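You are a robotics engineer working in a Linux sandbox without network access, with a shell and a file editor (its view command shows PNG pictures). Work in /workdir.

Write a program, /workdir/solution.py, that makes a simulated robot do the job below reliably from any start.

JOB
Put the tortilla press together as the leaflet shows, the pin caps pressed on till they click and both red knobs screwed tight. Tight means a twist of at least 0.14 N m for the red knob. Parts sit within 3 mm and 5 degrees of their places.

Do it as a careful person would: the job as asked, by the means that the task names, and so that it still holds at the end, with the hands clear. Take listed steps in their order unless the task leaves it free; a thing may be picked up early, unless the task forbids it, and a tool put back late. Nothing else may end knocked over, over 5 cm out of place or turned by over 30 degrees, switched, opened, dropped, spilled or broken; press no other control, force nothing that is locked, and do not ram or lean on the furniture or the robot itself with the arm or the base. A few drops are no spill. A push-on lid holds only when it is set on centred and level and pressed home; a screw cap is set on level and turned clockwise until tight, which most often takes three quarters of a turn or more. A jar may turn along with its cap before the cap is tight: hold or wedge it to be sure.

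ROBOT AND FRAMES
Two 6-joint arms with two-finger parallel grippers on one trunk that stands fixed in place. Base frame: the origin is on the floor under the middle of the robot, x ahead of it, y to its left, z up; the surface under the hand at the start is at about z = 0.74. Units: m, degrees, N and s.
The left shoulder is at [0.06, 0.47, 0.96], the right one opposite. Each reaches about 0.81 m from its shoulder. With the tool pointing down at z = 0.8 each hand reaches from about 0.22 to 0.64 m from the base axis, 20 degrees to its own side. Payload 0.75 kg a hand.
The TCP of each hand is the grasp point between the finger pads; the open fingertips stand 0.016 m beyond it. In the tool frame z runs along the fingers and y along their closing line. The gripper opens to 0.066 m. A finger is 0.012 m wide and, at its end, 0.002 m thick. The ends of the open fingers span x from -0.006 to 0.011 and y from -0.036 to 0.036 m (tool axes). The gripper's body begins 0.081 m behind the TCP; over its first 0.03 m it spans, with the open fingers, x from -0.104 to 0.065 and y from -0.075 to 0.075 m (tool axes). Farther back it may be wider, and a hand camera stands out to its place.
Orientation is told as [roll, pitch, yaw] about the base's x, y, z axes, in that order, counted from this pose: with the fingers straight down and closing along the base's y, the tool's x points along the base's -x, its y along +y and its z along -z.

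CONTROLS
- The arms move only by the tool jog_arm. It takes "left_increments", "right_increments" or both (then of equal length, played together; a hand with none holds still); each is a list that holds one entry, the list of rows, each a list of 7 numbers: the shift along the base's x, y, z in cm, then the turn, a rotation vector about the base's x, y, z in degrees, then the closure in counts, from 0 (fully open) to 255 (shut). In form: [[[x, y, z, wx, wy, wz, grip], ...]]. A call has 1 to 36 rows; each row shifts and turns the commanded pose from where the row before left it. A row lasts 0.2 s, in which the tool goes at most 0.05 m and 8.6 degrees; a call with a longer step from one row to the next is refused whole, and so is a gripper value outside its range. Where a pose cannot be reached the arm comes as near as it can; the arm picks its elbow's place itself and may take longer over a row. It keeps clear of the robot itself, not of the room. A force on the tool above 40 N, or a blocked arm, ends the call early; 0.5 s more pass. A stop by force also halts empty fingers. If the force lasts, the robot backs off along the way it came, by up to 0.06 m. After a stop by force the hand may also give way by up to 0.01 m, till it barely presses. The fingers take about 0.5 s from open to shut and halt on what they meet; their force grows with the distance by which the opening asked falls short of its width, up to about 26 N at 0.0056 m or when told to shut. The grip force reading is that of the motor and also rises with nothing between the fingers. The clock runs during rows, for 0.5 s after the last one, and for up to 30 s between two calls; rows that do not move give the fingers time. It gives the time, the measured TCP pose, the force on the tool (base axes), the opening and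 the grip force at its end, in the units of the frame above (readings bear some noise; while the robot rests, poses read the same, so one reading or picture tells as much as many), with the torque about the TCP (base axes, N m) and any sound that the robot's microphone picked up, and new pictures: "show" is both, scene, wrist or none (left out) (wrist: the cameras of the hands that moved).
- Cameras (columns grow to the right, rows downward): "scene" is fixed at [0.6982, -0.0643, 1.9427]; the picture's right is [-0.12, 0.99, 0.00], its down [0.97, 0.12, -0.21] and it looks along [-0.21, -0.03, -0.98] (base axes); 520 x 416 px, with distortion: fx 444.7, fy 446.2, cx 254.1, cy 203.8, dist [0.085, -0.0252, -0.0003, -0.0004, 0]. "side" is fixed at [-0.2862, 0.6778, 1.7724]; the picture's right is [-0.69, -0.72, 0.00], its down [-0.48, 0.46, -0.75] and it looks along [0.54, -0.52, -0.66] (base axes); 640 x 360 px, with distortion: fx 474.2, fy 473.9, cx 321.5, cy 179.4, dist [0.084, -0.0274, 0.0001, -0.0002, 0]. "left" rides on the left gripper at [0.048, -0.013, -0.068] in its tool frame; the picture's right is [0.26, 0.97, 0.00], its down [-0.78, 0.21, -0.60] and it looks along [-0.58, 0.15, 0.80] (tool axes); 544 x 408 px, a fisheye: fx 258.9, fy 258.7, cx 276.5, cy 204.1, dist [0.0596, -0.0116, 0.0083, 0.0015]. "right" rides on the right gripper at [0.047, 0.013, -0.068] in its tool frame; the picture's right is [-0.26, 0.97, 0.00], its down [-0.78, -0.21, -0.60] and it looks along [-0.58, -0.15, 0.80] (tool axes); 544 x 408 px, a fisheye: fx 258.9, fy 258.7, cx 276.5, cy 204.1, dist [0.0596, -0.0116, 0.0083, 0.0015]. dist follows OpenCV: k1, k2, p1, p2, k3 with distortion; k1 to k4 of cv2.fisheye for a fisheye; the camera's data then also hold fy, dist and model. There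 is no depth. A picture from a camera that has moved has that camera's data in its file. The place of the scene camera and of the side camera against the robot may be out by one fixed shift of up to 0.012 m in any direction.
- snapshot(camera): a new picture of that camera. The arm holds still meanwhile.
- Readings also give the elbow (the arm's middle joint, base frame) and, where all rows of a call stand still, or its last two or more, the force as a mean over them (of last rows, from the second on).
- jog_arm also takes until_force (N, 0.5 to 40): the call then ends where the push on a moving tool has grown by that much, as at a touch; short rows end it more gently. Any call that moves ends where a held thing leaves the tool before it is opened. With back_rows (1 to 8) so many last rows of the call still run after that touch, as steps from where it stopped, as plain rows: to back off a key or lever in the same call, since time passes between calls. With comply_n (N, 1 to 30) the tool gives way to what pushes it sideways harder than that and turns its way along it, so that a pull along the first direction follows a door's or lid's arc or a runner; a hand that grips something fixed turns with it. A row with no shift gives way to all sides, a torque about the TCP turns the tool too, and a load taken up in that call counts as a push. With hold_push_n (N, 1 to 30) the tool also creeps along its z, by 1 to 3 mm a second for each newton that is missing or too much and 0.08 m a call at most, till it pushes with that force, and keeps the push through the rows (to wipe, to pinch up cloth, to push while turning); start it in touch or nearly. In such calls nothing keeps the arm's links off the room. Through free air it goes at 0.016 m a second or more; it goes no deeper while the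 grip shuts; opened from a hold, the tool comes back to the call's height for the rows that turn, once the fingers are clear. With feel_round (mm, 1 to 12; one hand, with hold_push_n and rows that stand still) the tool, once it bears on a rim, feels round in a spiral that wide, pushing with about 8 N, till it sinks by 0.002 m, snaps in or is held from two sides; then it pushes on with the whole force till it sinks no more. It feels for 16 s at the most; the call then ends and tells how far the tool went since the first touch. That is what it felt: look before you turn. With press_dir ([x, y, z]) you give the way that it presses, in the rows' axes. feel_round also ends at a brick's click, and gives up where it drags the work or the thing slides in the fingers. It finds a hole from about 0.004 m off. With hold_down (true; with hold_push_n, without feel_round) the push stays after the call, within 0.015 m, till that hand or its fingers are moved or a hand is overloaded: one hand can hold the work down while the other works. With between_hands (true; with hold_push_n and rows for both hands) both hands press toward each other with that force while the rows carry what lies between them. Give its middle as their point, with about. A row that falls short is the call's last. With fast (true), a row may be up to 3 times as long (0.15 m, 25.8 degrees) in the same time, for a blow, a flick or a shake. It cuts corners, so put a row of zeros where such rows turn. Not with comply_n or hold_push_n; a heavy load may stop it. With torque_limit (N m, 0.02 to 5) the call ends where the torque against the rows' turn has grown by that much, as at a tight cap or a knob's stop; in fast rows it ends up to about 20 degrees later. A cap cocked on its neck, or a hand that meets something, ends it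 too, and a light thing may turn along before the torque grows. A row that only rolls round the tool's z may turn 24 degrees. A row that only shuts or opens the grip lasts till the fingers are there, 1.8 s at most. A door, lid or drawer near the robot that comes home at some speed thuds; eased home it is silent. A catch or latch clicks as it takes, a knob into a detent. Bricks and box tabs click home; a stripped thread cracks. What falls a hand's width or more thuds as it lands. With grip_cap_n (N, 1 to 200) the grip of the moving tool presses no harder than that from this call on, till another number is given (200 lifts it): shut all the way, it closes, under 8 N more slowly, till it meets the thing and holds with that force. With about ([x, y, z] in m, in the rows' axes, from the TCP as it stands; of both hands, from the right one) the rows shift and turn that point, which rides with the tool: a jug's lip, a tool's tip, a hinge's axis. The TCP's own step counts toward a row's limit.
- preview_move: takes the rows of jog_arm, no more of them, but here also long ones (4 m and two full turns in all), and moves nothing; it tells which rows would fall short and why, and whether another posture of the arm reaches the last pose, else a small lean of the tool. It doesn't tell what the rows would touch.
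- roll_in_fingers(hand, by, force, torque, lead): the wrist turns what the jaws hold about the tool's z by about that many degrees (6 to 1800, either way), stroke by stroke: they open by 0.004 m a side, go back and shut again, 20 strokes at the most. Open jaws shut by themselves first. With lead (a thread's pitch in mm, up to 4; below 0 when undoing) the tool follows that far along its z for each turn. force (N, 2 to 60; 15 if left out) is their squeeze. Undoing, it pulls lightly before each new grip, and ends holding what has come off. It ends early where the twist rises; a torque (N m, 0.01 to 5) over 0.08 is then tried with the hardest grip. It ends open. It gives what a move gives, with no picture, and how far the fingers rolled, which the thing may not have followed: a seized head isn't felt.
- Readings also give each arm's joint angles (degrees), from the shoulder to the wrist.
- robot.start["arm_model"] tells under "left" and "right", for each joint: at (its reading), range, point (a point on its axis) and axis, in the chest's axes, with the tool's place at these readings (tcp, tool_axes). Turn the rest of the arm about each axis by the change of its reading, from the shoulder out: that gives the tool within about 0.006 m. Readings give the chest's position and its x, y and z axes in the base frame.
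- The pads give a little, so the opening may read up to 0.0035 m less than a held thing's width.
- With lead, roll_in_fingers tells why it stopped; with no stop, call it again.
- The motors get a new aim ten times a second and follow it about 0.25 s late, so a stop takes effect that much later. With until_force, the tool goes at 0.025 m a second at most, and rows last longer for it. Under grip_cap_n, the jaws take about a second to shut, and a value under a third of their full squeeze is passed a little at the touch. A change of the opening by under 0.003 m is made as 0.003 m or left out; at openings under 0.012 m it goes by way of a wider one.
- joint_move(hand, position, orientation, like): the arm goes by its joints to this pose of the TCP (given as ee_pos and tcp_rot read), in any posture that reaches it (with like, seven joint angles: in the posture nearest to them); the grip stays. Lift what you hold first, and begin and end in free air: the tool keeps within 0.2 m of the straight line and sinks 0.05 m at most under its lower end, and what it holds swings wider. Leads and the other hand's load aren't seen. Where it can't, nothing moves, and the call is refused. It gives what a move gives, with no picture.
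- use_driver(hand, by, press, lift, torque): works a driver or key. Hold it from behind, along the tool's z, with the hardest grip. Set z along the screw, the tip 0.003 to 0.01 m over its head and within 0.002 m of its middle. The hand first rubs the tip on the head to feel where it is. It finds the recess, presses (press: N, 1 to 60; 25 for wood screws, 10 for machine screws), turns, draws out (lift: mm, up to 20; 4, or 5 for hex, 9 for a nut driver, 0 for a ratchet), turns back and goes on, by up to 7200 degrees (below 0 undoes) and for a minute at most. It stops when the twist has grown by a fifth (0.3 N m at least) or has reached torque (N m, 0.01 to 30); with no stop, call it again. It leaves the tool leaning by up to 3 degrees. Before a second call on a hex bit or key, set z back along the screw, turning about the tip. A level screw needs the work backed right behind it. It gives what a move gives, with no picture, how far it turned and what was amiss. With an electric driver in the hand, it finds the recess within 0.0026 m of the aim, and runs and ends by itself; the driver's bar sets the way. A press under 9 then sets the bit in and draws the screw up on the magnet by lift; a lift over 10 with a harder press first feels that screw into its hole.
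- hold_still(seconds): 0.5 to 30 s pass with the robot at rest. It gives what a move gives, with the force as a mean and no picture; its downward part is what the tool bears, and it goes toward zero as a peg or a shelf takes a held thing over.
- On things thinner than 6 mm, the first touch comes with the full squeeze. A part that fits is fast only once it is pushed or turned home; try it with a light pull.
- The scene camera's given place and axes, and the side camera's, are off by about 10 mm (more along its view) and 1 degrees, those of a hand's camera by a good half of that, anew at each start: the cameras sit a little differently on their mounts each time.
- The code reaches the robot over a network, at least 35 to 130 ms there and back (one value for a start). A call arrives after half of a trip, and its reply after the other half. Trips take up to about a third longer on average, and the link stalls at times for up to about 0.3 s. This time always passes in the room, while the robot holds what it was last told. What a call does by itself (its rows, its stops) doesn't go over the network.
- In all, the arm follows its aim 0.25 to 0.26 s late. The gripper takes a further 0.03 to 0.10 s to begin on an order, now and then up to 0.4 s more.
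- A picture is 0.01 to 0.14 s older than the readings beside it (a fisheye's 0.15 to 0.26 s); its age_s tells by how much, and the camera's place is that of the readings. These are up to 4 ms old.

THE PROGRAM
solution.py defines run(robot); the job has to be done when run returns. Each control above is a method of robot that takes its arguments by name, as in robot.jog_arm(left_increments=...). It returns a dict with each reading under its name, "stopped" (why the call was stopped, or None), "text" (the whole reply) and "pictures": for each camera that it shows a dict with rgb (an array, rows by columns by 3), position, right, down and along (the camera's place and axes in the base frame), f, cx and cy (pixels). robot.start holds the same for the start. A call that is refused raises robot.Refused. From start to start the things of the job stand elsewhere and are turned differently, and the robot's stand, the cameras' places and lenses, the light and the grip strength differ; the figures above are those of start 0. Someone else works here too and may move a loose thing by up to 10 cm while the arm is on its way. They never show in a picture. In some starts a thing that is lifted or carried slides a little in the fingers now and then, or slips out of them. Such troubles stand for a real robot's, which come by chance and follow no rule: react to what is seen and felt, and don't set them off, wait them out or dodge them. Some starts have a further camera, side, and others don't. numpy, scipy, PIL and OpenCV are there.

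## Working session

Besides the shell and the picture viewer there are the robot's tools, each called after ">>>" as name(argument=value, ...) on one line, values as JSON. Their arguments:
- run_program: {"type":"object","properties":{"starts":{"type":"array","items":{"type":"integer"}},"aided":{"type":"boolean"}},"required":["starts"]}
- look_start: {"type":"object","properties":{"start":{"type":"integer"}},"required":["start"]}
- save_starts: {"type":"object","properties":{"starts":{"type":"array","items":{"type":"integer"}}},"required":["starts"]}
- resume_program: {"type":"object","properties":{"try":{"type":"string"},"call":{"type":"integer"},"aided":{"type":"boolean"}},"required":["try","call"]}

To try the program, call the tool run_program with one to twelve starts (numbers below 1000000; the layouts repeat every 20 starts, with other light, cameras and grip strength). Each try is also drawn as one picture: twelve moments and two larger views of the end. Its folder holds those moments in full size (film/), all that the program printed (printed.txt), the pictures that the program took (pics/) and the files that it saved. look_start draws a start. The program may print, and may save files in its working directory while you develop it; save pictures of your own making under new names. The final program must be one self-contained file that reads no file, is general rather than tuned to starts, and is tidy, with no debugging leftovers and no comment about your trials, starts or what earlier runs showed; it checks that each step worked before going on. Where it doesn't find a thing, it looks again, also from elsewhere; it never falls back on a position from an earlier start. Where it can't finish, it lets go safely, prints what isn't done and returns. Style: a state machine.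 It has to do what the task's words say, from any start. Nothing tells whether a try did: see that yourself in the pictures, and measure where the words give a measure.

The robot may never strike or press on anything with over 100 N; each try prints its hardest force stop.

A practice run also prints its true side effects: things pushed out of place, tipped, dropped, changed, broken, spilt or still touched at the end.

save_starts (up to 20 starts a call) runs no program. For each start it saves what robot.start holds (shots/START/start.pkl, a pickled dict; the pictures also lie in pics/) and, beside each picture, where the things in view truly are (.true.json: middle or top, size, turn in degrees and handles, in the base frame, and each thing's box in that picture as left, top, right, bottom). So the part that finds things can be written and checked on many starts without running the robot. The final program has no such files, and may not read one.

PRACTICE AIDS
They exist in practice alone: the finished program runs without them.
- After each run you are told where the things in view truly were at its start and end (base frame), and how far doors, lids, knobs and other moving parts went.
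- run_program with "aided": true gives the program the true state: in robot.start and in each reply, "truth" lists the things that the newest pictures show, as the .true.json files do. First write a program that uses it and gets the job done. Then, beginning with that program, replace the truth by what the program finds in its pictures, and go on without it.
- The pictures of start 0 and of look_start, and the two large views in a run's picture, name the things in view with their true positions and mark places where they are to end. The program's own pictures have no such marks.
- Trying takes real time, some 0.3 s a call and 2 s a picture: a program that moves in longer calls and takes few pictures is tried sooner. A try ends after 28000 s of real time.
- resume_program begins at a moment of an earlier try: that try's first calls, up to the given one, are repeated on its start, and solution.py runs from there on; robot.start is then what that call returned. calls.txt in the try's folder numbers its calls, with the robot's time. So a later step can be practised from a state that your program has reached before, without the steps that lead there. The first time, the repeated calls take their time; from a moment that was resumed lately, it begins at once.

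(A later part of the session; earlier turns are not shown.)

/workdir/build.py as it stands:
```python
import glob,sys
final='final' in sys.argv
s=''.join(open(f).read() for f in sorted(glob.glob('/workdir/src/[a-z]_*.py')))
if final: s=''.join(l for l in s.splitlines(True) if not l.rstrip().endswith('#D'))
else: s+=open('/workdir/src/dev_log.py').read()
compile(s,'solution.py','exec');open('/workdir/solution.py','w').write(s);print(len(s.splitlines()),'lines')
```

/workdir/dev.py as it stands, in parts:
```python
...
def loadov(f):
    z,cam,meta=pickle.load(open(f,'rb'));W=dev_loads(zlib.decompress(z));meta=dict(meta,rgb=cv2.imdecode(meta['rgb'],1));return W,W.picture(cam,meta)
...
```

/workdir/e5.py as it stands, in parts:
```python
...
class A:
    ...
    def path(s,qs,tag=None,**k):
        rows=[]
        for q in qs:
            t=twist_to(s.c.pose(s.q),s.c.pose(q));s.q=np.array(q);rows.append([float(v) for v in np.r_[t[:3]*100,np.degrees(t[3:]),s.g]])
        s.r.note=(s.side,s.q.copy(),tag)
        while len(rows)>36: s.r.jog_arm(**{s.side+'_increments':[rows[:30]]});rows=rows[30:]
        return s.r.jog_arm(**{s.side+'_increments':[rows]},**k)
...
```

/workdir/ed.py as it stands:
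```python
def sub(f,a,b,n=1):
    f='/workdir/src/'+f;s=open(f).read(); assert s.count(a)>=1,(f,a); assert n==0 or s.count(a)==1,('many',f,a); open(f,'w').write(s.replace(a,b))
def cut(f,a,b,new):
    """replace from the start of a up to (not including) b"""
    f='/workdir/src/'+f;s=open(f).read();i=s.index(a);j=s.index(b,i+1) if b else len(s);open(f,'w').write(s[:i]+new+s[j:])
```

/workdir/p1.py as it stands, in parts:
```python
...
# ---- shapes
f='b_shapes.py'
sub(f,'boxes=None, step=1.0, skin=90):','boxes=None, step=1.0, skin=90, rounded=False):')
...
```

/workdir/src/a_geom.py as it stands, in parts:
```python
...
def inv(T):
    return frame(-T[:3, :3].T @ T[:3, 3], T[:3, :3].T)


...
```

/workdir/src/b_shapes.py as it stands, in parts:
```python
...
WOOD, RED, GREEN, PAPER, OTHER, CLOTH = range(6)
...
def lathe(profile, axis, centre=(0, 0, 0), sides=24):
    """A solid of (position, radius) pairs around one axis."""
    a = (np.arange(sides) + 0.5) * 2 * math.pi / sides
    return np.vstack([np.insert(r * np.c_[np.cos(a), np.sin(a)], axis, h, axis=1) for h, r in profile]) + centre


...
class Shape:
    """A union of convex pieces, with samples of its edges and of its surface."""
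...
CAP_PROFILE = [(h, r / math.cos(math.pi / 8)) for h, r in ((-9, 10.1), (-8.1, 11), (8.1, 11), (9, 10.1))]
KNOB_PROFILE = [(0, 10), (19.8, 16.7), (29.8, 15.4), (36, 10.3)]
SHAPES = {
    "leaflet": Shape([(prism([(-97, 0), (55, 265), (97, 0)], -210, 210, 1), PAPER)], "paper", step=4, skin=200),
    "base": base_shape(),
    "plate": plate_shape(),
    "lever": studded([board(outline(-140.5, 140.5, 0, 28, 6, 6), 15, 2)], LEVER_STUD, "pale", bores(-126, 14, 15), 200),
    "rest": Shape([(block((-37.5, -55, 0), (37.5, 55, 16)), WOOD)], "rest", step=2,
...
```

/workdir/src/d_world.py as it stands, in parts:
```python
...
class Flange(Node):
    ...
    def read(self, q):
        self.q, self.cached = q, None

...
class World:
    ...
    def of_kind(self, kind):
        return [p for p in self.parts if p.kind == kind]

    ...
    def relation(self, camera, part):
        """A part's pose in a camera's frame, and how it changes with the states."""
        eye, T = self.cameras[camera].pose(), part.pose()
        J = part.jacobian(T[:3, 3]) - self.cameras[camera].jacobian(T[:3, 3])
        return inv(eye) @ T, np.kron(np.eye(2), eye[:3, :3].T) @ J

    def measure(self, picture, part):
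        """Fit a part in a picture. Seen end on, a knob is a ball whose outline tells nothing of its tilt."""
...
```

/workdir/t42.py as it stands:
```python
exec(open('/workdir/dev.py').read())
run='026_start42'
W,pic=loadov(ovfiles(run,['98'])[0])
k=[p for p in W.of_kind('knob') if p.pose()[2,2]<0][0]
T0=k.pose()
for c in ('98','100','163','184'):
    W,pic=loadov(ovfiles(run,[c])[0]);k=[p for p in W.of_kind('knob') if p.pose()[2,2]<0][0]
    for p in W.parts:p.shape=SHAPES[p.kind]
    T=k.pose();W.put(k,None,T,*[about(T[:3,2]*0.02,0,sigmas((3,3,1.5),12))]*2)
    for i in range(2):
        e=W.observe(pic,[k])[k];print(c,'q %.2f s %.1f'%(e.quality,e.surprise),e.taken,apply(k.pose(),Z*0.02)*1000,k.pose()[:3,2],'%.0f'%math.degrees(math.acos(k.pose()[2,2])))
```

```bash
cd /workdir && cat src/i_mount.py
```

```text
# ---------------------------------------------------------------- mounting the parts

# For each kind: the shift from which it is brought in, how far out it is just clear of its seat, how far out it can be
# left and still stay (all in mm), and the standard deviations (mm, degrees) by which it can move in its seat.
FITS = {
    "short": ((41, 0, 0), 40, 45, (4, 0.3, 0.2), (0.4, 0.5, 1)),
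    "tall": ((-41, 0, 0), 40, 45, (4, 0.3, 0.2), (0.4, 0.5, 1)),
    "plate": ((0, 0, 57), 35.5, 6, (3, 3, 0.2), (0.1, 0.1, 1.5)),
    "lever": ((0, 0, 40), 35.5, 6, (3, 3, 0.2), (0.1, 0.1, 1.5)),
    "pin": ((0, -93, 0), 93, 25, (2, 4, 0.4), (0.4, 0.01, 0.6)),
    "cap": ((0, 22, 0), 15.5, 7, (2, 3, 0.4), (0.4, 5, 0.6)),
    "knob": ((0, 0, 20), 13, 7.5, (0.3, 0.3, 2), (0.3, 0.3, 0.01)),
}
# For each kind: how far from its place it is aimed, and the steps by which the aim is varied (mm).
AIMS = {
    "short": ((0, 0, 0),), "tall": ((0, 0, 0),), "plate": ((0, 0.4, 0), Y * 0.8), "lever": ((0, 0.4, 0), Y * 0.8),
    "pin": ((0, 0, 0), X, Z), "cap": ((0, 0, 0.7), Z, X), "knob": ((0, 0, 0), X, Y),
}
THREAD_PITCH, THREAD_TURNS = 0.001, 6
TIGHT = 0.25


class Seat:
    """Where a part of some kind belongs: its pose in the host's frame. `lead` is the point of the part that has to
    find its way in, and `needs` are the seats that it is joined to. It is `fast` once its part is pinned or tight."""

    def __init__(self, name, kind, host, place, yaw=0, lead=(0, 0, 0), sides=SIDES, needs=()):
        self.name, self.kind, self.host, self.sides, self.needs = name, kind, host, sides, needs
        self.local, self.lead = frame(np.array(place) / 1000, turn(Z, yaw)), np.array(lead) / 1000
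        entry, mouth, stays, *play = FITS[kind]
        self.outward, self.play = unit(np.array(entry)), sigmas(*play)
        self.depth, self.mouth, self.stays = norm(entry) / 1000, mouth / 1000, stays / 1000
        self.part, self.done, self.inspected, self.fast, self.misses = None, False, False, False, 0

    def pose(self, out=0.0, host=None):
        """The part's pose when it is `out` metres from home."""
        return (self.host.pose() if host is None else host) @ shifted(self.local, self.outward * out)

    def inward(self):
        return -self.host.pose()[:3, :3] @ self.outward

    def offset(self, part, point=np.zeros(3)):
        """How far a point of the part is from its place, in the host's frame."""
        return apply(inv(self.host.pose()) @ part.pose(), point) - apply(self.local, point)

    def out(self, part):
        return self.offset(part) @ self.outward

    def aside(self, part):
        return norm(self.offset(part) - self.out(part) * self.outward)

    def holds(self, part):
        """Whether a part is so far in this seat that it will stay."""
        return (self.kind == part.kind and -0.008 < self.out(part) < self.stays and self.aside(part) < 0.005
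                and angle(self.home(part), part.pose()) < 15)

    def astray(self, point):
        """How far a point of the mounted part has slid from its place."""
        return norm(self.offset(self.part, point)[:2])

    def home(self, part):
        """The seated pose that is turned most like the part."""
        poses = self.pose() @ ALIKE[self.kind]
        return poses[np.argmax(np.einsum("nij,ij->n", poses[:, :3, :3], part.pose()[:3, :3]))]

    def aim(self):
        """How far from its place the part is aimed, in the host's frame. A pin or a cap is aimed at what it has to meet,
        as that stands; after each miss a part is aimed a little to another side."""
        bias, *across = (np.array(v) / 1000 for v in AIMS[self.kind])
        tries = [np.zeros(3)] + [side * size for size in (1, -1, 2, -2) for side in across]
        met = np.mean([seat.offset(seat.part, seat.lead)[0] for seat in self.needs]) if self.kind in ("pin", "cap") else 0.0
        return bias + tries[self.misses % len(tries)] + X * np.clip(met, -0.004, 0.004)

    def goal(self, part, out, rise=0.0):
        """The pose to which the part is steered when it is to be `out` metres from home."""
        return shifted(self.home(part), self.host.pose()[:3, :3] @ (self.outward * out + self.aim()) + Z * rise)

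    def tool(self, part, out, rise=0.0):
        """The pose of the hand that holds the part there."""
        return self.goal(part, out, rise) @ inv(part.local)

    def station(self, world, host=None):
        home, entry = (self.pose(out, host) @ ALIKE[self.kind] for out in (0.003, self.depth))
        return Station(world, self.kind, np.stack([home, entry, lifted(entry, 0.025)], 1), sides=self.sides)


class Fitter(Skills):
    """How each kind of part is mounted. Each fit_ method begins with the part in a hand, before its seat or partly
    in it, ends with the hand open and drawn back, and tells whether the part is home."""

    def post_watcher(self, arm, seat):
        """Have the other hand's camera watch the held part's way in. Returns the cameras to use."""
        part, base = arm.held, self.base.pose()
        poses = [seat.goal(part, out) for out in (seat.depth + 0.01, seat.depth / 2, 0.0)]
        tools = [T @ inv(part.local) for T in poses]
        room = [(part.shape, T) for T in poses]
        room += [solid for T in (*tools, backed(tools[-1], 0.05)) for solid in self.world.arm_shapes(arm.side, T)]
        targets = [apply(poses[0], seat.lead), apply(poses[1], seat.lead), apply(poses[0], seat.lead * 0.6)]
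        toward = (targets[0] - base[:3, 3]) @ base[:3, 0] * base[:3, 0] + Z * 0.08
        if part.kind == "knob":
            room += [(PALM, seat.tool(part, 0.0) @ frame(R=turn(Z, a))) for a in range(0, 360, 45)]
            toward = Z * 0.3 - Y * arm.sign
        return SIDES if self.watch(targets, toward, [self.other(arm)], extra=room) else [arm.side]

    def line_up(self, arm, seat, cameras, rise=0.0, tolerance=0.001):
        """Bring the held part to where its way in begins, unless it is in already."""
        part = arm.held
        if seat.part is not part:
            self.align(arm, lambda: seat.goal(part, seat.depth + 0.004, 0.008), cameras, [part, seat.host], 0.003, tries=2)
            if seat.depth > seat.mouth + 0.01:
                self.align(arm, lambda: seat.goal(part, seat.mouth + 0.009), cameras, [part], 0.002, seat.lead, tries=1)
            self.align(arm, lambda: seat.goal(part, seat.mouth, rise), cameras, [part], tolerance, seat.lead, seat.inward())

    def feed(self, arm, seat, cameras, until, forces, step, rise=0.0, free_till=np.inf):
        """Push the held part along its way in till it is `until` from home; where it sticks, push harder, from the
        first of the two forces up to the second. It touches nothing while it is farther out than `free_till`."""
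        part, trim, (force, most), stalls = arm.held, np.zeros(3), forces, 0
        while seat.out(part) > until + 0.0007 and force <= most and stalls < 2:
            out = seat.out(part)
            T = shifted(seat.tool(part, max(out - step, until - 0.0005), rise), seat.host.pose()[:3, :3] @ trim)
            if out - step > free_till:
                arm.line(T, 0.004)
            else:
                arm.push(T, seat.inward() * force, apply(part.local, seat.lead))
                drift = (seat.offset(part, seat.lead) - seat.aim() - Z * rise) * (part.kind == "pin", 0, 1)
                trim = np.clip(trim - 0.6 * drift, -0.0012, 0.0012)
                self.world.loosen(self.base, sigmas((0.7, 0.7, 0), (0, 0, 0.2)))
            self.check_hold(arm)
            self.look(*cameras)
            note("feed %.1f" % force, dev_pose(seat, part), self.base.pose()[:2, 3] * 1000)  #D
            if out - seat.out(part) < 0.35 * min(step, out - until + 0.002):
                force, free_till, stalls = force + 0.5, np.inf, stalls + (seat.out(part) < until + 0.002)

    def set_down(self, arm, seat, out, force):
        """Lower the held part till it is `out` above its seat or sinks no more."""
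        part = arm.held
        for extra in (0, 1.5, 3):
            before = seat.out(part)
            arm.push(seat.tool(part, out), -Z * (force + extra))
            note("down", dev_pose(seat, part))  #D
            if seat.out(part) < out + 0.0008 or extra and before - seat.out(part) < 0.0002:
                break

    def seated_pose(self, seat, part):
        """The held part's pose in the host's frame, as far as the seat leaves it free to differ from home."""
        offset = twist_to(seat.home(part), part.pose()).reshape(2, 3) @ seat.host.pose()[:3, :3]
        return nudged(seat.local, offset.ravel() * (seat.play > sigmas(1, 1.2)))

    def leave(self, arm, seat, force=0.0):
        """Let go of the held part in its seat, still pushing it home with this force."""
        part, seat.part, seat.misses = arm.held, arm.held, 0
        self.release(arm, seat.host, self.seated_pose(seat, part), seat.play * 0.5 + sigmas(0.2, 0), seat.play, seat.inward() * force)
        self.sight(arm, part)
        note("left", part.kind, dev_pose(seat, part))  #D

    def draw_out(self, arm, seat):
        """Draw the held part back out of its seat. Tells whether it came free, rather than taking the base along."""
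        while seat.out(arm.held) < seat.depth:
            before, way = seat.out(arm.held), -seat.inward() * 0.015
            arm.line(shifted(arm.pose(), way), 0.005, free=False)
            self.world.loosen(self.base, np.outer(*[np.r_[way * (1, 1, 0), 0, 0, 0] / 3] * 2) + np.diag(sigmas((1, 1, 0), (0, 0, 1)) ** 2))
            self.look(arm.side, "scene")
            if seat.out(arm.held) < before + 0.004:
                return not seat.holds(arm.held)
        return True

    def touch_down(self, arm, seat):
        """Stand the held upright on the table before its slot: that tells its height better than the pictures do."""
        part, T, heights = arm.held, seat.tool(arm.held, seat.mouth, -0.002), []
        for force in (2.5, 3.5, 4.5):
            arm.push(T, -Z * force)
            heights.append(arm.pose()[2, 3])
            note("touch", force, dev_pose(seat, part))  #D
            if len(heights) > 1 and heights[-2] - heights[-1] < 0.0003:
                break
        self.world.stands_level(part, self.base)
        arm.push(seat.tool(part, seat.mouth, 0.0008), np.zeros(3))

    def fit_upright(self, arm, seat):
        part = arm.held
        self.line_up(arm, seat, [arm.side], rise=0.003)
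        if seat.part is not part:
            self.touch_down(arm, seat)
        self.feed(arm, seat, [arm.side], 0.0, (0.8, 2.9), 0.004, 0.0008)
        self.leave(arm, seat, 0.7)
        return seat.out(part) < 0.0015

    def pass_gate(self, arm, seat, cameras):
        """Lower the held bar's end between the tops of its uprights. If it lands on one, it tips in the fingers."""
        part = arm.held
        for attempt in range(7):
            arm.line(seat.tool(part, seat.mouth - 0.009), 0.004, free=False)
            self.world.loosen(part, self.in_fingers(part, part.local, (0.2, 0.1, 0.2), (0.1, 1.5, 0.1)))
            self.look(*cameras)
            note("gate", dev_pose(seat, part))  #D
            if seat.offset(part, seat.lead)[2] < seat.mouth - 0.005:
                return
            arm.line(seat.tool(part, seat.mouth + 0.002), 0.004, free=False)
            seat.misses += attempt > 0
            self.align(arm, lambda: seat.goal(part, seat.mouth), cameras, [part], 0.0007, seat.lead, Z)
        raise Trouble(f"the {seat.name} doesn't go between its uprights")

    def fit_bar(self, arm, seat):
        """The plate or the lever: lowered between two uprights so that its hole lines up with theirs."""
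        part, cameras = arm.held, self.post_watcher(arm, seat)
        self.line_up(arm, seat, cameras, tolerance=0.0007)
        if seat.part is not part:
            self.pass_gate(arm, seat, cameras)
            arm.line(seat.tool(part, 0.015), 0.004, free=False)
            self.look(*cameras)
            note("lower", dev_pose(seat, part))  #D
        self.align(arm, lambda: seat.goal(part, 0.004), cameras, [part], 0.0009, seat.lead, Z)
        if seat.offset(part, seat.lead)[2] > 0.009 or angle(seat.home(part), part.pose()) > 3:
            raise Trouble(f"the {seat.name} is caught on its way down")
        self.set_down(arm, seat, 0.0, 1.5)
        self.leave(arm, seat)
        self.look(*cameras)
        note("left", part.kind, dev_pose(seat, part))  #D
        return (seat.astray(seat.lead) < 0.0018 and seat.astray(np.zeros(3)) < 0.002
                and seat.offset(part, seat.lead)[2] < 0.0025 and angle(seat.pose(), part.pose()) < 1.5)

    def fit_pin(self, arm, seat):
        pin, cameras = arm.held, self.post_watcher(arm, seat)
        self.line_up(arm, seat, cameras)
        for most in (2, 2, 2.5, 3, 4):
            self.feed(arm, seat, cameras, 0.002, (0.5, most), 0.006, free_till=0.08)
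            if seat.out(pin) < 0.008:
                break
            arm.push(seat.tool(pin, seat.out(pin) + 0.006), np.zeros(3))
            seat.misses += 1
        if seat.out(pin) > seat.stays:
            for joined in seat.needs:
                joined.inspected = False
            raise Trouble(f"the {seat.name} won't go through")
        self.leave(arm, seat, 0.7)
        return seat.out(pin) < 0.008

    def fit_cap(self, arm, seat):
        """The other hand takes the pin by its head, and the hands press toward each other till the cap clicks."""
        cap, helper, (pin_seat,) = arm.held, self.other(arm), seat.needs
        pin = pin_seat.part
        self.grab(helper, pin, *self.planner.hold(pin, [helper.side])[1:])
        self.feed(helper, pin_seat, [helper.side], 0.0008, (0.5, 2), 0.006)
        for _ in range(5):
            self.line_up(arm, seat, SIDES, tolerance=0.0008)
            if self.press_on(arm, helper, seat):
                for joined in (seat, pin_seat, *pin_seat.needs):
                    joined.done = joined.fast = True
                self.leave(arm, seat)
                self.leave(helper, pin_seat)
                return True
            arm.line(seat.tool(cap, seat.depth), 0.005, free=False)
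            seat.part, seat.misses = None, seat.misses + 1
            self.world.loosen(cap, cap.play * 0.25)
        raise Trouble(f"the {seat.name} won't click on")

    def press_on(self, arm, helper, seat):
        """Press the held cap and the held pin together, harder and harder; a cap that bears on the pin's tip is rubbed
        over it till it slips on. Tells whether the cap is on: if no click was heard, it has to stand a pull."""
        cap, pin, (pin_seat,), along = arm.held, helper.held, seat.needs, self.base.pose()[:3, 0]
        axis, bias = seat.inward(), -0.08 * Z - 0.02 * np.sign(seat.local[0, 3]) * along
        if seat.part is not cap:
            arm.push(seat.tool(cap, 0.009 - pin_seat.out(pin)), axis * 0.3)
        anchor, track = helper.pose(), seat.tool(cap, seat.out(cap))

        def gap():
            return seat.out(cap) + pin_seat.out(pin)

        def press(force, look=False, rub=0.0):
            closed = ((arm.pose() - track) - (helper.pose() - anchor))[:3, 3] @ axis
            self.rig.push({arm: (shifted(track, axis * closed), (bias + axis) * force + rub), helper: (anchor, (bias - axis) * force)})
            if look:
                self.world.loosen(self.base, sigmas((2.5, 2.5, 0), (0, 0, 0.8)))
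                self.look(*SIDES)
            note("press %.1f" % force, dev_pose(seat, cap), dev_pose(pin_seat, pin), self.base.pose()[:2, 3] * 1000, rub)  #D

        def stands_pull():
            press(-4.0)
            held = gap() < 0.003
            press(0.0)
            return held

        if seat.part is cap and stands_pull():
            return True
        self.rig.heard, rubs = "", [side * size for size in (1.2, 2.2) for side in (-Z, Z, along, -along)]
        try:
            for force in (1.5, 3, 4.5, 6, 7.5, 9, 11, 13, 15, 17, 19, 21, 23):
                press(force, force == 7.5)
                while force == 4.5 and gap() > 0.0075 and rubs:
                    press(force, rub=rubs.pop(0))
                if self.rig.heard or force >= 4.5 and gap() > (0.0095 if force < 7.5 else 0.0065):
                    break
        except Trouble:
            force = 0.0
            self.check_hold(arm)
            self.check_hold(helper)
        clicked = bool(self.rig.heard)
        for share in (0.65, 0.3, 0.0):
            press(force * share, not share)
        return gap() < 0.004 and (clicked or stands_pull())

    def fit_knob(self, arm, seat):
        knob, cameras = arm.held, self.post_watcher(arm, seat)
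        fresh = seat.part is not knob
        self.line_up(arm, seat, cameras, tolerance=0.0008)
        if fresh:
            for out in (0.007, 0.004):
                self.set_down(arm, seat, out, 1.0)
            self.look(*cameras)
            note("knob", dev_pose(seat, knob))  #D
            if seat.out(knob) > seat.stays:
                seat.misses += 1
                raise Trouble(f"the {seat.name} doesn't go over its stud")
        self.world.put(knob, seat.host, self.seated_pose(seat, knob), seat.play, seat.play)
        seat.part, arm.held = knob, None
        seat.fast = seat.fast or self.screw(arm, seat, THREAD_TURNS * 360 * fresh)
        if seat.fast:
            self.put_right(arm, seat, cameras)
        self.let_go(arm, 0.044)
        return seat.fast

    def put_right(self, arm, seat, cameras):
        """Screwing shifts the knob's host and the uprights that it is pinned to: lead them back by the knob."""
        bar, inward = seat.needs[0], seat.needs[0].needs[0].inward()
        arm.relax()
        arm.grip(0.0, most=8)
        for force in (0.5, 1.5, 2.5, 3.5, 4.5):
            for part in self.world.parts:
                if part.parent is self.base:
                    self.world.loosen(part, part.play * 0.3)
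            self.world.loosen(self.base, sigmas((1, 1, 0), (0, 0, 0.3)))
            self.look(*cameras)
            slid = np.mean([upright.out(upright.part) for upright in bar.needs])
            way = -self.base.pose()[:3, :3] @ bar.offset(bar.part, seat.local[:3, 3]) * (1, 1, 0)
            way += inward * np.clip(slid, 0.0003, 0.0015)
            note("put right %.1f" % force, way * 1000, "slid %.1f" % (slid * 1000), dev_pose(bar, bar.part), self.base.pose()[:2, 3] * 1000)  #D
            if norm(way) < 0.0011:
                return
            arm.push(shifted(arm.pose(), way), unit(way) * force)

    def over_stud(self, arm, seat):
        """The upright pose of the hand round the knob, with the knob's host where it belongs."""
        T = swung(arm.pose(), arm.pose()[:3, 2], -Z, np.zeros(3))
        return frame(apply(seat.needs[0].pose(), seat.local[:3, 3]) + Z * (seat.out(seat.part) + 0.035), T[:3, :3])

    def stroke(self, arm, seat, opening):
        """The angles of the last joint between which the open hand can turn round the knob."""
        angles, q = np.arange(-155, 156, 5), arm.solve(self.over_stud(arm, seat))
        postures = np.c_[np.tile(q[:5], (len(angles), 1)), np.radians(angles)]
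        gaps = Obstacles(self.world, arm.side, [seat.part]).of_arm(postures, opening)
        clear = gaps >= min(0.003, np.percentile(gaps, 35))
        here = np.argmin(np.abs(angles - math.degrees(q[5])) + 1000 * ~clear)
        blocked = np.r_[-1, np.flatnonzero(~clear), len(angles)]
        first, last = angles[blocked[blocked < here].max() + 1], angles[blocked[blocked > here].min() - 1]
        if not clear[here] or last - first < 30:
            raise Trouble(f"there is no room to turn the {seat.name}")
        return first, last

    def screw(self, arm, seat, slack):
        """Turn the knob, stroke by stroke, till it is tight. It should run freely for about `slack` degrees."""
        knob, opening, turned_by, idle = seat.part, 0.041, 0.0, [0.05] * 3
        first, last = self.stroke(arm, seat, opening)
        note("stroke", first, last)  #D
        while turned_by < (THREAD_TURNS + 3) * 360:
            arm.relax()
            arm.grip(opening)
            arm.roll(arm.solve(self.over_stud(arm, seat)), first, free=True)
            arm.settle(self.over_stud(arm, seat), 0.001, tries=3)
            arm.grip(0.0, most=20)
            if arm.width() < 0.028:
                raise Trouble(f"the {seat.name} isn't between the fingers")
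            angle = first
            while angle < last:
                step = min(last - angle, 38 if turned_by < slack - 450 else 11)
                angle, turned_by = angle + step, turned_by + step
                knob.local = shifted(knob.local, -Z * min(THREAD_PITCH * step / 360, max(seat.out(knob), 0)))
                arm.roll(arm.solve(self.over_stud(arm, seat)), angle, -Z * 2)
                idle.append(arm.twist())
                if arm.twist() > np.median(idle) + 0.1 and self.tighten(arm, seat, np.median(idle)):
                    note("tight after", turned_by)  #D
                    return True
            note("stroke done", turned_by, np.round(idle[-6:], 2), (apply(inv(seat.pose()), arm.pose()[:3, 3]) * 1000).round(1))  #D
        return False

    def tighten(self, arm, seat, idle):
        """Turn on in small steps with the full grip. Tells whether the twist rose far enough."""
        arm.grip(0.0)
        twists = [arm.twist() - idle]
        while max(twists) < TIGHT and len(twists) < (9 if twists[-1] > 0.1 else 3):
            arm.roll(arm.solve(self.over_stud(arm, seat)), math.degrees(arm.posture()[5]) + 3 + 7 * twists[-1], -Z * 2)
            twists.append(arm.twist() - idle)
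        note("tighten", np.round(twists, 2), "idle %.2f" % idle)  #D
        return max(twists) > 0.8 * TIGHT
```

```bash
cd /workdir && export OMP_NUM_THREADS=1 && python3 - <<'E'
exec(open('ed.py').read())
sub('b_shapes.py','KNOB_PROFILE = [(0, 10), (19.8, 16.7), (29.8, 15.4), (36, 10.3)]','KNOB_PROFILE = [(0, 10.7), (17.5, 16.9), (26, 16.5), (32, 12.9), (36, 6.8)]')
E
python3 build.py && python3 t42.py; cat dev.py; cat src/h_skills.py
```

```text
2861 lines
98 q 0.79 s 1.5 True [339.68 207.23 755.42] [-0.09 -0.13 -0.99] 171
98 q 0.79 s 0.2 True [339.68 207.27 755.47] [-0.09 -0.14 -0.99] 170
100 q 0.66 s 0.9 True [340.13 208.76 757.  ] [-0.15  0.1  -0.98] 170
100 q 0.69 s 0.2 True [340.15 208.79 757.02] [-0.15  0.1  -0.98] 170
163 q 0.20 s 2.1 False [340.43 209.3  756.42] [-0.  0. -1.] 180
163 q 0.19 s 2.2 False [340.43 209.3  756.42] [-0.  0. -1.] 180
184 q 0.72 s 1.8 True [340.75 208.62 757.06] [-0.13  0.31 -0.94] 160
184 q 0.66 s 2.8 True [340.82 208.65 756.89] [-0.14  0.28 -0.95] 162
"""dev helpers: loads src modules into one namespace"""
import glob,pickle,json,time,sys,os
for f in sorted(glob.glob('/workdir/src/[a-z]_*.py')): exec(compile(open(f).read(),f,'exec'))
exec(compile(open('/workdir/src/dev_log.py').read(),'dev_log.py','exec'))
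from kin import readlog,dec
VERB=[0]
def note(*a):
    if VERB[0]:print(*a)
np.set_printoptions(precision=2,suppress=True,linewidth=200)
LAY=json.load(open('/workdir/layouts.json'))
NAMES={'press base':'base','short upright':'short','tall upright':'tall','pressing plate':'plate','press lever':'lever','hinge pin':'pin','red knob':'knob','pin cap':'cap','pin rest':'rest','leaflet':'leaflet'}
def truepose(t):
    k=NAMES[t['name']];x,y,z=t['centre'];a=t['yaw']
    if k=='plate':return flat(x,y,a)@frame((-0.02,0,0))
    if k=='pin':return flat(x,y,a+90,z)@frame((-0.0435,0,0))
    if k=='cap':return flat(x,y,a+90,z)
    if k in('rest','leaflet'):return flat(x,y,a+90)
    return flat(x,y,a)
def truth(s):return [(NAMES[t['name']],truepose(t)) for t in LAY[str(s%20)]]
def canvas(pic,sc=2,g=0.7):return cv2.resize((255*(pic.raw[:,:,::-1]/255.)**g).astype(np.uint8),None,fx=sc,fy=sc,interpolation=cv2.INTER_CUBIC)
def drawfits(pic,fits,sc=2,im=None):
    im=canvas(pic,sc) if im is None else im
    for p,e in fits.items():
        uv=pic.project(apply(e.pose,e.points))
        for u,g,s in zip(uv,e.good,e.strong):
            c=((0,255,0) if s else (255,255,0)) if g>0.3 else ((0,0,255) if s else (255,0,255))
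            cv2.circle(im,(int((u[0]+.5)*sc),int((u[1]+.5)*sc)),1 if sc>1.5 else 0,c,-1)
        c=uv.mean(0);cv2.putText(im,'%s %.2f s%.1f'%(p.kind,e.quality,e.surprise),(int(c[0]*sc)-30,int(uv[:,1].min()*sc)-4),0,0.4,(255,255,255) if getattr(e,'taken',1) else (0,0,255),1)
    return im
def tile(ims,cols,f='/workdir/v/a.png'):
    h=max(i.shape[0] for i in ims);w=max(i.shape[1] for i in ims);R=np.zeros((h*((len(ims)+cols-1)//cols),w*cols,3),np.uint8)
    for k,i in enumerate(ims):R[k//cols*h:k//cols*h+i.shape[0],k%cols*w:k%cols*w+i.shape[1]]=i
    cv2.imwrite(f,R)
def replay(d):
    L=readlog(d);s=dict(L[0][2]);s['pictures']={c:dec(p) for c,p in s['pictures'].items()};W=World(s);pics=[]
    for n,k,r,note,t in L:
        if 'left_ee_pos' in r:W.set_state(W.read_state(r))
        for c,p in r['pictures'].items():pics.append(W.picture(c,dec(p)))
    return W,pics,L
def loadov(f):
    z,cam,meta=pickle.load(open(f,'rb'));W=dev_loads(zlib.decompress(z));meta=dict(meta,rgb=cv2.imdecode(meta['rgb'],1));return W,W.picture(cam,meta)
def ovfiles(run,ns):
    F=sorted(glob.glob('/workdir/runs/%s/ov/*.pkl'%run));o=[]
    for n in ns:
        n=str(n);c=n.lstrip('0123456789');k=int(n[:len(n)-len(c)])
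        o+=[f for f in F if int(os.path.basename(f)[:4])==k and os.path.basename(f)[5:].startswith(c)]
    return o
def calls(run):
    f=open('/workdir/runs/%s/log.pkl'%run,'rb');L=[]
    while True:
        try:L.append(pickle.load(f))
        except EOFError:return L
class Replay:
    """a robot that gives back the logged replies"""
    class Refused(Exception):pass
    def __init__(s,run):
        s.d='/workdir/runs/%s/pics/'%run;s.L=calls(run);s.k=0;F=sorted(f[:-4] for f in os.listdir(s.d) if f.endswith('.png'))
        s.q={c:[f for f in F if f.endswith('_'+c)] for c in('scene','side','left','right')}
        s.start=dict(s.L[0][2],pictures={c:s.pic(c) for c in s.q if s.q[c] and s.q[c][0].startswith('000')})
    def pic(s,c):
        f=s.d+s.q[c].pop(0);return dict(json.load(open(f+'.json')),rgb=cv2.imread(f+'.png')[:,:,::-1].copy())
    def __getattr__(s,name):
        def f(**k):
            s.k+=1;n,kk,e,x,i=s.L[s.k];assert n==name,(n,name,s.k)
            cams=[kk['camera']] if n=='snapshot' else [c for c in SIDES if c+'_increments' in kk] if kk.get('show') else []
            return dict(e,pictures={c:s.pic(c) for c in cams})
        return f
def errs(W,s):
    o=[];TT=truth(s)
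    for p in W.parts[1:]:
        if not p.known:o.append(p.kind+' MISSING');continue
        T=min([T for k,T in TT if k==p.kind],key=lambda T:norm(T[:3,3]-p.pose()[:3,3]));t=twist_to(T,p.pose())
        a=wrap(heading(p.pose()[:3,0])-heading(T[:3,0]),{'base':180,'tall':180,'short':180,'knob':1,'rest':180}.get(p.kind,360))
        o.append('%s %.0f,%.0f,%.0f'%(p.kind,t[0]*1e3,t[1]*1e3,a))
    return '|'.join(o)
# ---------------------------------------------------------------- looking, taking and putting

SURVEY = ((0.34, 0.16, 0.95, -45, 10), (0.48, 0.21, 0.95, -90, 20), (0.33, 0.13, 0.97, 20, 0),
          (0.45, 0.30, 0.98, 0, 22), (0.30, 0.38, 0.95, -15, -12), (0.42, 0.36, 0.96, -55, 5))


def swung(T, a, b, centre):
    """T turned about `centre` the shortest way that takes the direction a to b."""
    axis = np.cross(a, b)
    return turned(T, unit(axis), math.degrees(math.atan2(norm(axis), a @ b)), centre)


class Skills:
    """What the hands can do with loose parts."""

    def __init__(self, robot):
        self.rig = Rig(robot)
        self.world, self.arms = self.rig.world, self.rig.arms
        self.planner, self.base = Planner(self.world), self.world.of_kind("base")[0]

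    def other(self, arm):
        return self.arms[SIDES[arm.side == "left"]]

    def park(self):
        """Bring both hands home; one that is hemmed in, or was held up last, waits for the other."""
        turns = sorted(self.arms.values(), key=lambda arm: arm in self.rig.stuck)
        for arm in turns * 2:
            if arm.error(arm.home) > 0.03:
                arm.try_travel(arm.home, FULL_OPENING)
        for arm in turns:
            arm.park()

    def look(self, *cameras):
        """Take pictures and follow all parts in them. Returns the parts that were seen, and what they sit on."""
        seen, world = set(), self.world

        def turn_in_line(part):
            return part.parent in world.hands.values(), part.kind in ("plate", "lever") and part.parent is not None

        for picture in self.rig.shoot(*cameras):
            before = dev_before(world)  #D
            fits = world.observe(picture, sorted(world.parts[1:], key=turn_in_line))
            seen |= {p for part, edges in fits.items() if edges.taken for p in (part, part.parent)}
            dev_overlay(world, picture, fits, before)  #D
        return seen

    def sweep(self, jitter=0.0):
        """Pictures of the whole table from both hands."""
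        pictures = []
        for place in SURVEY:
            x, y, z, yaw, lean = place + self.world.rng.uniform(-1, 1, 5) * (0.02, 0.01, 0, 25, 4) * jitter
            goals = {arm: frame((x, y * arm.sign, z), tool_axes(yaw * arm.sign, lean)) for arm in self.arms.values()}
            self.rig.play({arm: arm.rows(arm.between(arm.posture(), arm.solve(T))) for arm, T in goals.items()})
            pictures += self.rig.shoot(*SIDES)
        return pictures

    def watch(self, targets, toward=None, arms=None, distance=0.17, extra=()):
        """Bring a free hand's camera to where it sees these points. Returns the arm, or None."""
        for _ in range(3):
            options = [(*self.planner.viewpoint(arm, targets, toward, distance, extra), arm) for arm in arms or self.arms.values()]
            cost, T, arm = min(options, key=lambda option: option[0])
            note("watch", arm.side, "%.1f" % cost)  #D
            if cost < NEVER and arm.try_travel(T):
                return arm
        return None

    def sight(self, arm, part):
        """Look at a part with this hand's camera, to be sure where it is."""
        for _ in range(2):
            if part in self.look(arm.side):
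                return
            if part.doubt >= 2:
                break
        part.doubt, part.known = max(part.doubt, 2), part.parent is not None or part is self.base
        raise Trouble(f"the {part.kind} isn't where it was")

    def reach_for(self, arm, part, grasp, taken=np.eye(4), spare=0.018, widest=0.0):
        """Bring the open fingers round a part, and shut them. Tells whether they lie flat on it; if they don't,
        they may still stand as far apart as `widest`."""
        direction = part.pose()[:3, 0]

        def target():
            if part.pose()[:3, 0] @ direction < 0:
                raise Trouble(f"the {part.kind} lies the other way round")
            return part.pose() @ taken @ grasp.tool

        arm.travel(backed(target(), 0.055), grasp.width + spare)
        self.sight(arm, part)
        arm.line(backed(target(), 0.022))
        self.sight(arm, part)
        arm.settle(backed(target(), 0.022), 0.002)
        arm.line(target(), 0.008)
        arm.settle(target(), 0.0012, tries=2)
        arm.grip(0.0)
        note("gripped", part.kind, "%.1f" % (arm.width() * 1000), "force", self.rig.reply[arm.side + "_gripper_force"])  #D
        square = -0.0055 < arm.width() - grasp.width < 0.003
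        if not square and not 0.015 < arm.width() < widest:
            self.let_go(arm, grasp.width + spare)
            self.world.loosen(part, TABLE_PLAY)
            raise Trouble(f"the {part.kind} wasn't gripped squarely")
        return square

    def grab(self, arm, part, grasp, taken):
        """Take hold of a part; from now on it is followed in the hand's frame."""
        askew = min(angle(taken, alike) for alike in ALIKE[part.kind]) > 5
        square = self.reach_for(arm, part, grasp, taken, *(0.028, 0.039) if askew else ())
        local = inv(arm.pose()) @ part.pose()
        if square:
            local = local @ taken
            local = swung(local, local[:3, :3] @ grasp.tool[:3, 1], Y, apply(local, grasp.point))
        local = shifted(local, -Y * apply(local, grasp.point)[1])
        cover = self.in_fingers(part, local, (3 if askew else 1.2, 0.6, 1.0), (0.8, 1.5, 1.2))
        spin_about_upright = np.r_[0, 0, 0, local[:3, 2]] * math.radians(8 * askew)
        self.world.put(part, arm.node, local, cover + np.outer(spin_about_upright, spin_about_upright),
                       self.in_fingers(part, local, (3, 0.2, 3), (1, 6, 1)))
        arm.held, arm.grasp, arm.least_width = part, grasp, min(arm.width() - 0.006, 0.016)

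    def pick_up(self, arm, part, grasp, taken):
        self.grab(arm, part, grasp, taken)
        arm.unsettle(part.shape.bound[3] * 4)
        start = arm.pose()
        arm.line(lifted(start, 0.03))
        self.check_hold(arm)
        if arm.pose()[2, 3] < start[2, 3] + 0.012:
            self.planner.most_moment -= 0.7 * (part.kind == "plate")
            arm.restart(arm.aim)
            raise Trouble(f"the {arm.side} hand can't lift the {part.kind} there")

    @staticmethod
    def in_fingers(part, local, mm, degrees):
        cover = about(CONTACT, local[:3, 3], sigmas(mm, degrees))
        if part.kind in ("knob", "pin"):
            axis = np.r_[0, 0, 0, local[:3, 2 if part.kind == "knob" else 0]]
            keep = np.eye(6) - np.outer(axis, axis)
            cover = keep @ cover @ keep
        return cover

    def check_hold(self, arm):
        if arm.width() < arm.least_width:
            raise Trouble(f"the {arm.held.kind} slipped out of the {arm.side} hand")

    def bring(self, arm, T):
        """Carry the held part to the pose T. It may slide in the fingers on the way."""
        arm.travel(T @ inv(arm.held.local))
        self.check_hold(arm)
        self.world.loosen(arm.held, self.in_fingers(arm.held, arm.held.local, (0.6, 0.1, 0.6), (0.2, 1.2, 0.2)))

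    def align(self, arm, goal, cameras, needed, tolerance, point=np.zeros(3), slack=np.zeros(3), tries=4):
        """Look and correct until a point of the held part is where the pose goal() puts it. The `needed` parts have
        to be seen."""
        part, missing = arm.held, set(needed)
        for attempt in range(tries):
            missing -= self.look(*cameras)
            if any(p.doubt >= 2 for p in missing):
                break
            T, spot = goal() @ inv(part.local), apply(part.local, point)
            error = arm.error(T, spot, slack)
            note("align", part.kind, attempt, "%.1f" % (error * 1000), twist_to(arm.pose(), T) * np.r_[[1000] * 3, [57.3] * 3], [p.kind for p in missing])  #D
            if error > tolerance:
                arm.line(T)
                arm.settle(T, tolerance, spot, slack)
            if error < 3 * tolerance and not missing:
                return
        if missing:
            raise Trouble("can't make out the " + " and the ".join(p.kind for p in missing))

    def let_go(self, arm, opening, force=np.zeros(3)):
        arm.relax(force)
        arm.grip(min(opening, FULL_OPENING))
        arm.line(backed(arm.pose(), 0.05), strict=False)

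    def release(self, arm, parent, local, sigma, play=TABLE_PLAY, force=np.zeros(3)):
        """Open the hand, leaving the held part at this pose in the parent's frame."""
        part = arm.held
        arm.unsettle(part.shape.bound[3] * 4)
        self.world.put(part, parent, local, sigma, play)
        arm.held = None
        self.let_go(arm, max(arm.grasp.width, arm.width()) + 0.016, force)
        return part

    def put_down(self, arm, way):
        """Put the held part on the table; it stays turned as it lies in the fingers."""
        self.bring(arm, way[-1] @ arm.grasp.tool @ arm.held.local)

        def place():
            T = way[0] @ arm.grasp.tool @ arm.held.local
            return turned(way[0], Z, heading(T[:3, 0]) - heading(way[0][:3, 0]), way[0][:3, 3])

        self.align(arm, lambda: lifted(place(), 0.012), [arm.side], [], 0.003, tries=2)
        self.stand(arm, place())

    def stand(self, arm, place):
        """Lower the held part onto the table and let go of it."""
        arm.line(lifted(place, -0.001) @ inv(arm.held.local), 0.005, free=False)
        if arm.held.pose()[2, 3] > place[2, 3] + 0.003:
            arm.push(place @ inv(arm.held.local), -Z * 2)
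        if arm.held.pose()[2, 3] > place[2, 3] + 0.006:
            arm.line(lifted(arm.pose(), 0.03), free=False)
            raise Trouble(f"the {arm.held.kind} doesn't get down to the table")
        T = shifted(place, (arm.held.pose() - place)[:3, 3] * (1, 1, 0))
        self.sight(arm, self.release(arm, None, T, sigmas((2, 2, 0.2), (0.1, 0.1, 3))))

    def slide(self, drag):
        """Drag a heavy or distant part over the table."""
        arm, part, grasp, poses, force = self.arms[drag.side], drag.part, drag.grasp, drag.poses, DRAG_FORCES[drag.part.kind]
        self.reach_for(arm, part, grasp, spare=0.010)
        hold = inv(part.pose()) @ arm.pose()
        offset = twist_to(poses[0], part.pose()) * (1, 1, 0, 0, 0, 1)
        stops = [arm.solve(nudged(T, offset * u) @ hold) for T, u in zip(poses, np.linspace(1, 0, len(poses)))]
        count = math.ceil(max(np.sum(norm(np.diff(poses[:, :3, 3], axis=0), axis=1)) / 0.008, angle(poses[0], poses[-1]) / 2.5)) + 4
        path = np.array([np.interp(eased(count), np.linspace(0, 1, len(stops)), q) for q in np.transpose(stops)]).T
        pulls = unit(np.gradient(arm.chain.pose(path)[:, :3, 3], axis=0)) * force * ramp(np.arange(count), -1, 3)[:, None]
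        try:
            self.rig.play({arm: [row for q, pull in zip(path, pulls) for row in arm.rows([q], pull)]}, free=False)
        finally:
            T = arm.pose() @ inv(hold)
            self.world.put(part, None, flat(T[0, 3], T[1, 3], heading(T[:3, 0])),
                           about(T[:3, :3] @ grasp.point, 0, sigmas((5, 5, 0.2), (0.05, 0.05, 8))))
        self.let_go(arm, grasp.width + 0.010)
        self.sight(arm, part)
```

```bash
cd /workdir && export OMP_NUM_THREADS=1 && cat > t44.py <<'E'
exec(open('/workdir/dev.py').read())
def shape(P):return Shape([(lathe(P, 2), RED)], "red", [(np.zeros(3), -Z, 3.5, RED)], skin=70, rounded=True)
OLD=shape([(0, 10), (19.8, 16.7), (29.8, 15.4), (36, 10.3)]);NEW=SHAPES['knob']
R={}
for run in ('025_start41','025_start47','025_start55','025_start57'):
    L=[int(l.split()[0][1:]) for l in open('/workdir/runs/%s/notes.txt'%run) if 'gripped knob' in l]
    for f in sorted(glob.glob('/workdir/runs/%s/ov/*'%run)):
        c=int(os.path.basename(f)[:4])
        if not any(n-9<c<n+25 for n in L):continue
        out=[]
        for S in (OLD,NEW):
            W,pic=loadov(f);o={}
            for i,k in enumerate(W.of_kind('knob')):
                if not k.known:continue
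                k.shape=S;e=W.measure(pic,k)
                if e:
                    held=k.parent in W.hands.values()
                    own=held and k.parent is W.hands.get(pic.camera)
                    o[i]=(('scene' if pic.camera=='scene' else 'own' if own else 'watch' if held else 'loose' if k.parent is None else 'mounted'),e.quality,e.score,(inv(W.relation(pic.camera,k)[0])@e.pose)[:3,3]*1000)
            out.append(o)
        for i in out[0]:
            if i in out[1]:R.setdefault(out[0][i][0],[]).append(np.r_[out[0][i][1:3],out[1][i][1:3],out[1][i][3]-out[0][i][3]])
for k,v in R.items():
    v=np.array(v);print(k,len(v),'q,score old/new',np.median(v[:,:4],0),'p10',np.percentile(v[:,[0,2]],10,axis=0),'dpos',np.median(v[:,4:],0),np.percentile(np.abs(v[:,4:]),90,axis=0))
E
time python3 t44.py
```

```text
scene 16 q,score old/new [1. 5. 1. 8.] p10 [0.82 0.85] dpos [-0.01 -0.2   0.06] [0.32 0.32 0.1 ]
loose 22 q,score old/new [ 0.9  25.5   0.94 25.56] p10 [0.81 0.83] dpos [ 0.14 -0.15  0.16] [0.99 0.78 0.52]
own 44 q,score old/new [ 0.85 28.41  0.84 24.25] p10 [0.79 0.76] dpos [0.66 0.02 0.28] [1.13 0.5  0.74]
watch 34 q,score old/new [ 0.93 10.27  0.96 11.25] p10 [0.76 0.88] dpos [-0.28  0.07  0.57] [0.56 0.45 0.89]
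mounted 35 q,score old/new [ 0.96 10.78  0.97 10.  ] p10 [0.89 0.8 ] dpos [-0.63 -0.05  1.02] [0.76 0.49 1.38]
real	0m7.840s
user	0m7.635s
sys	0m0.188s
```

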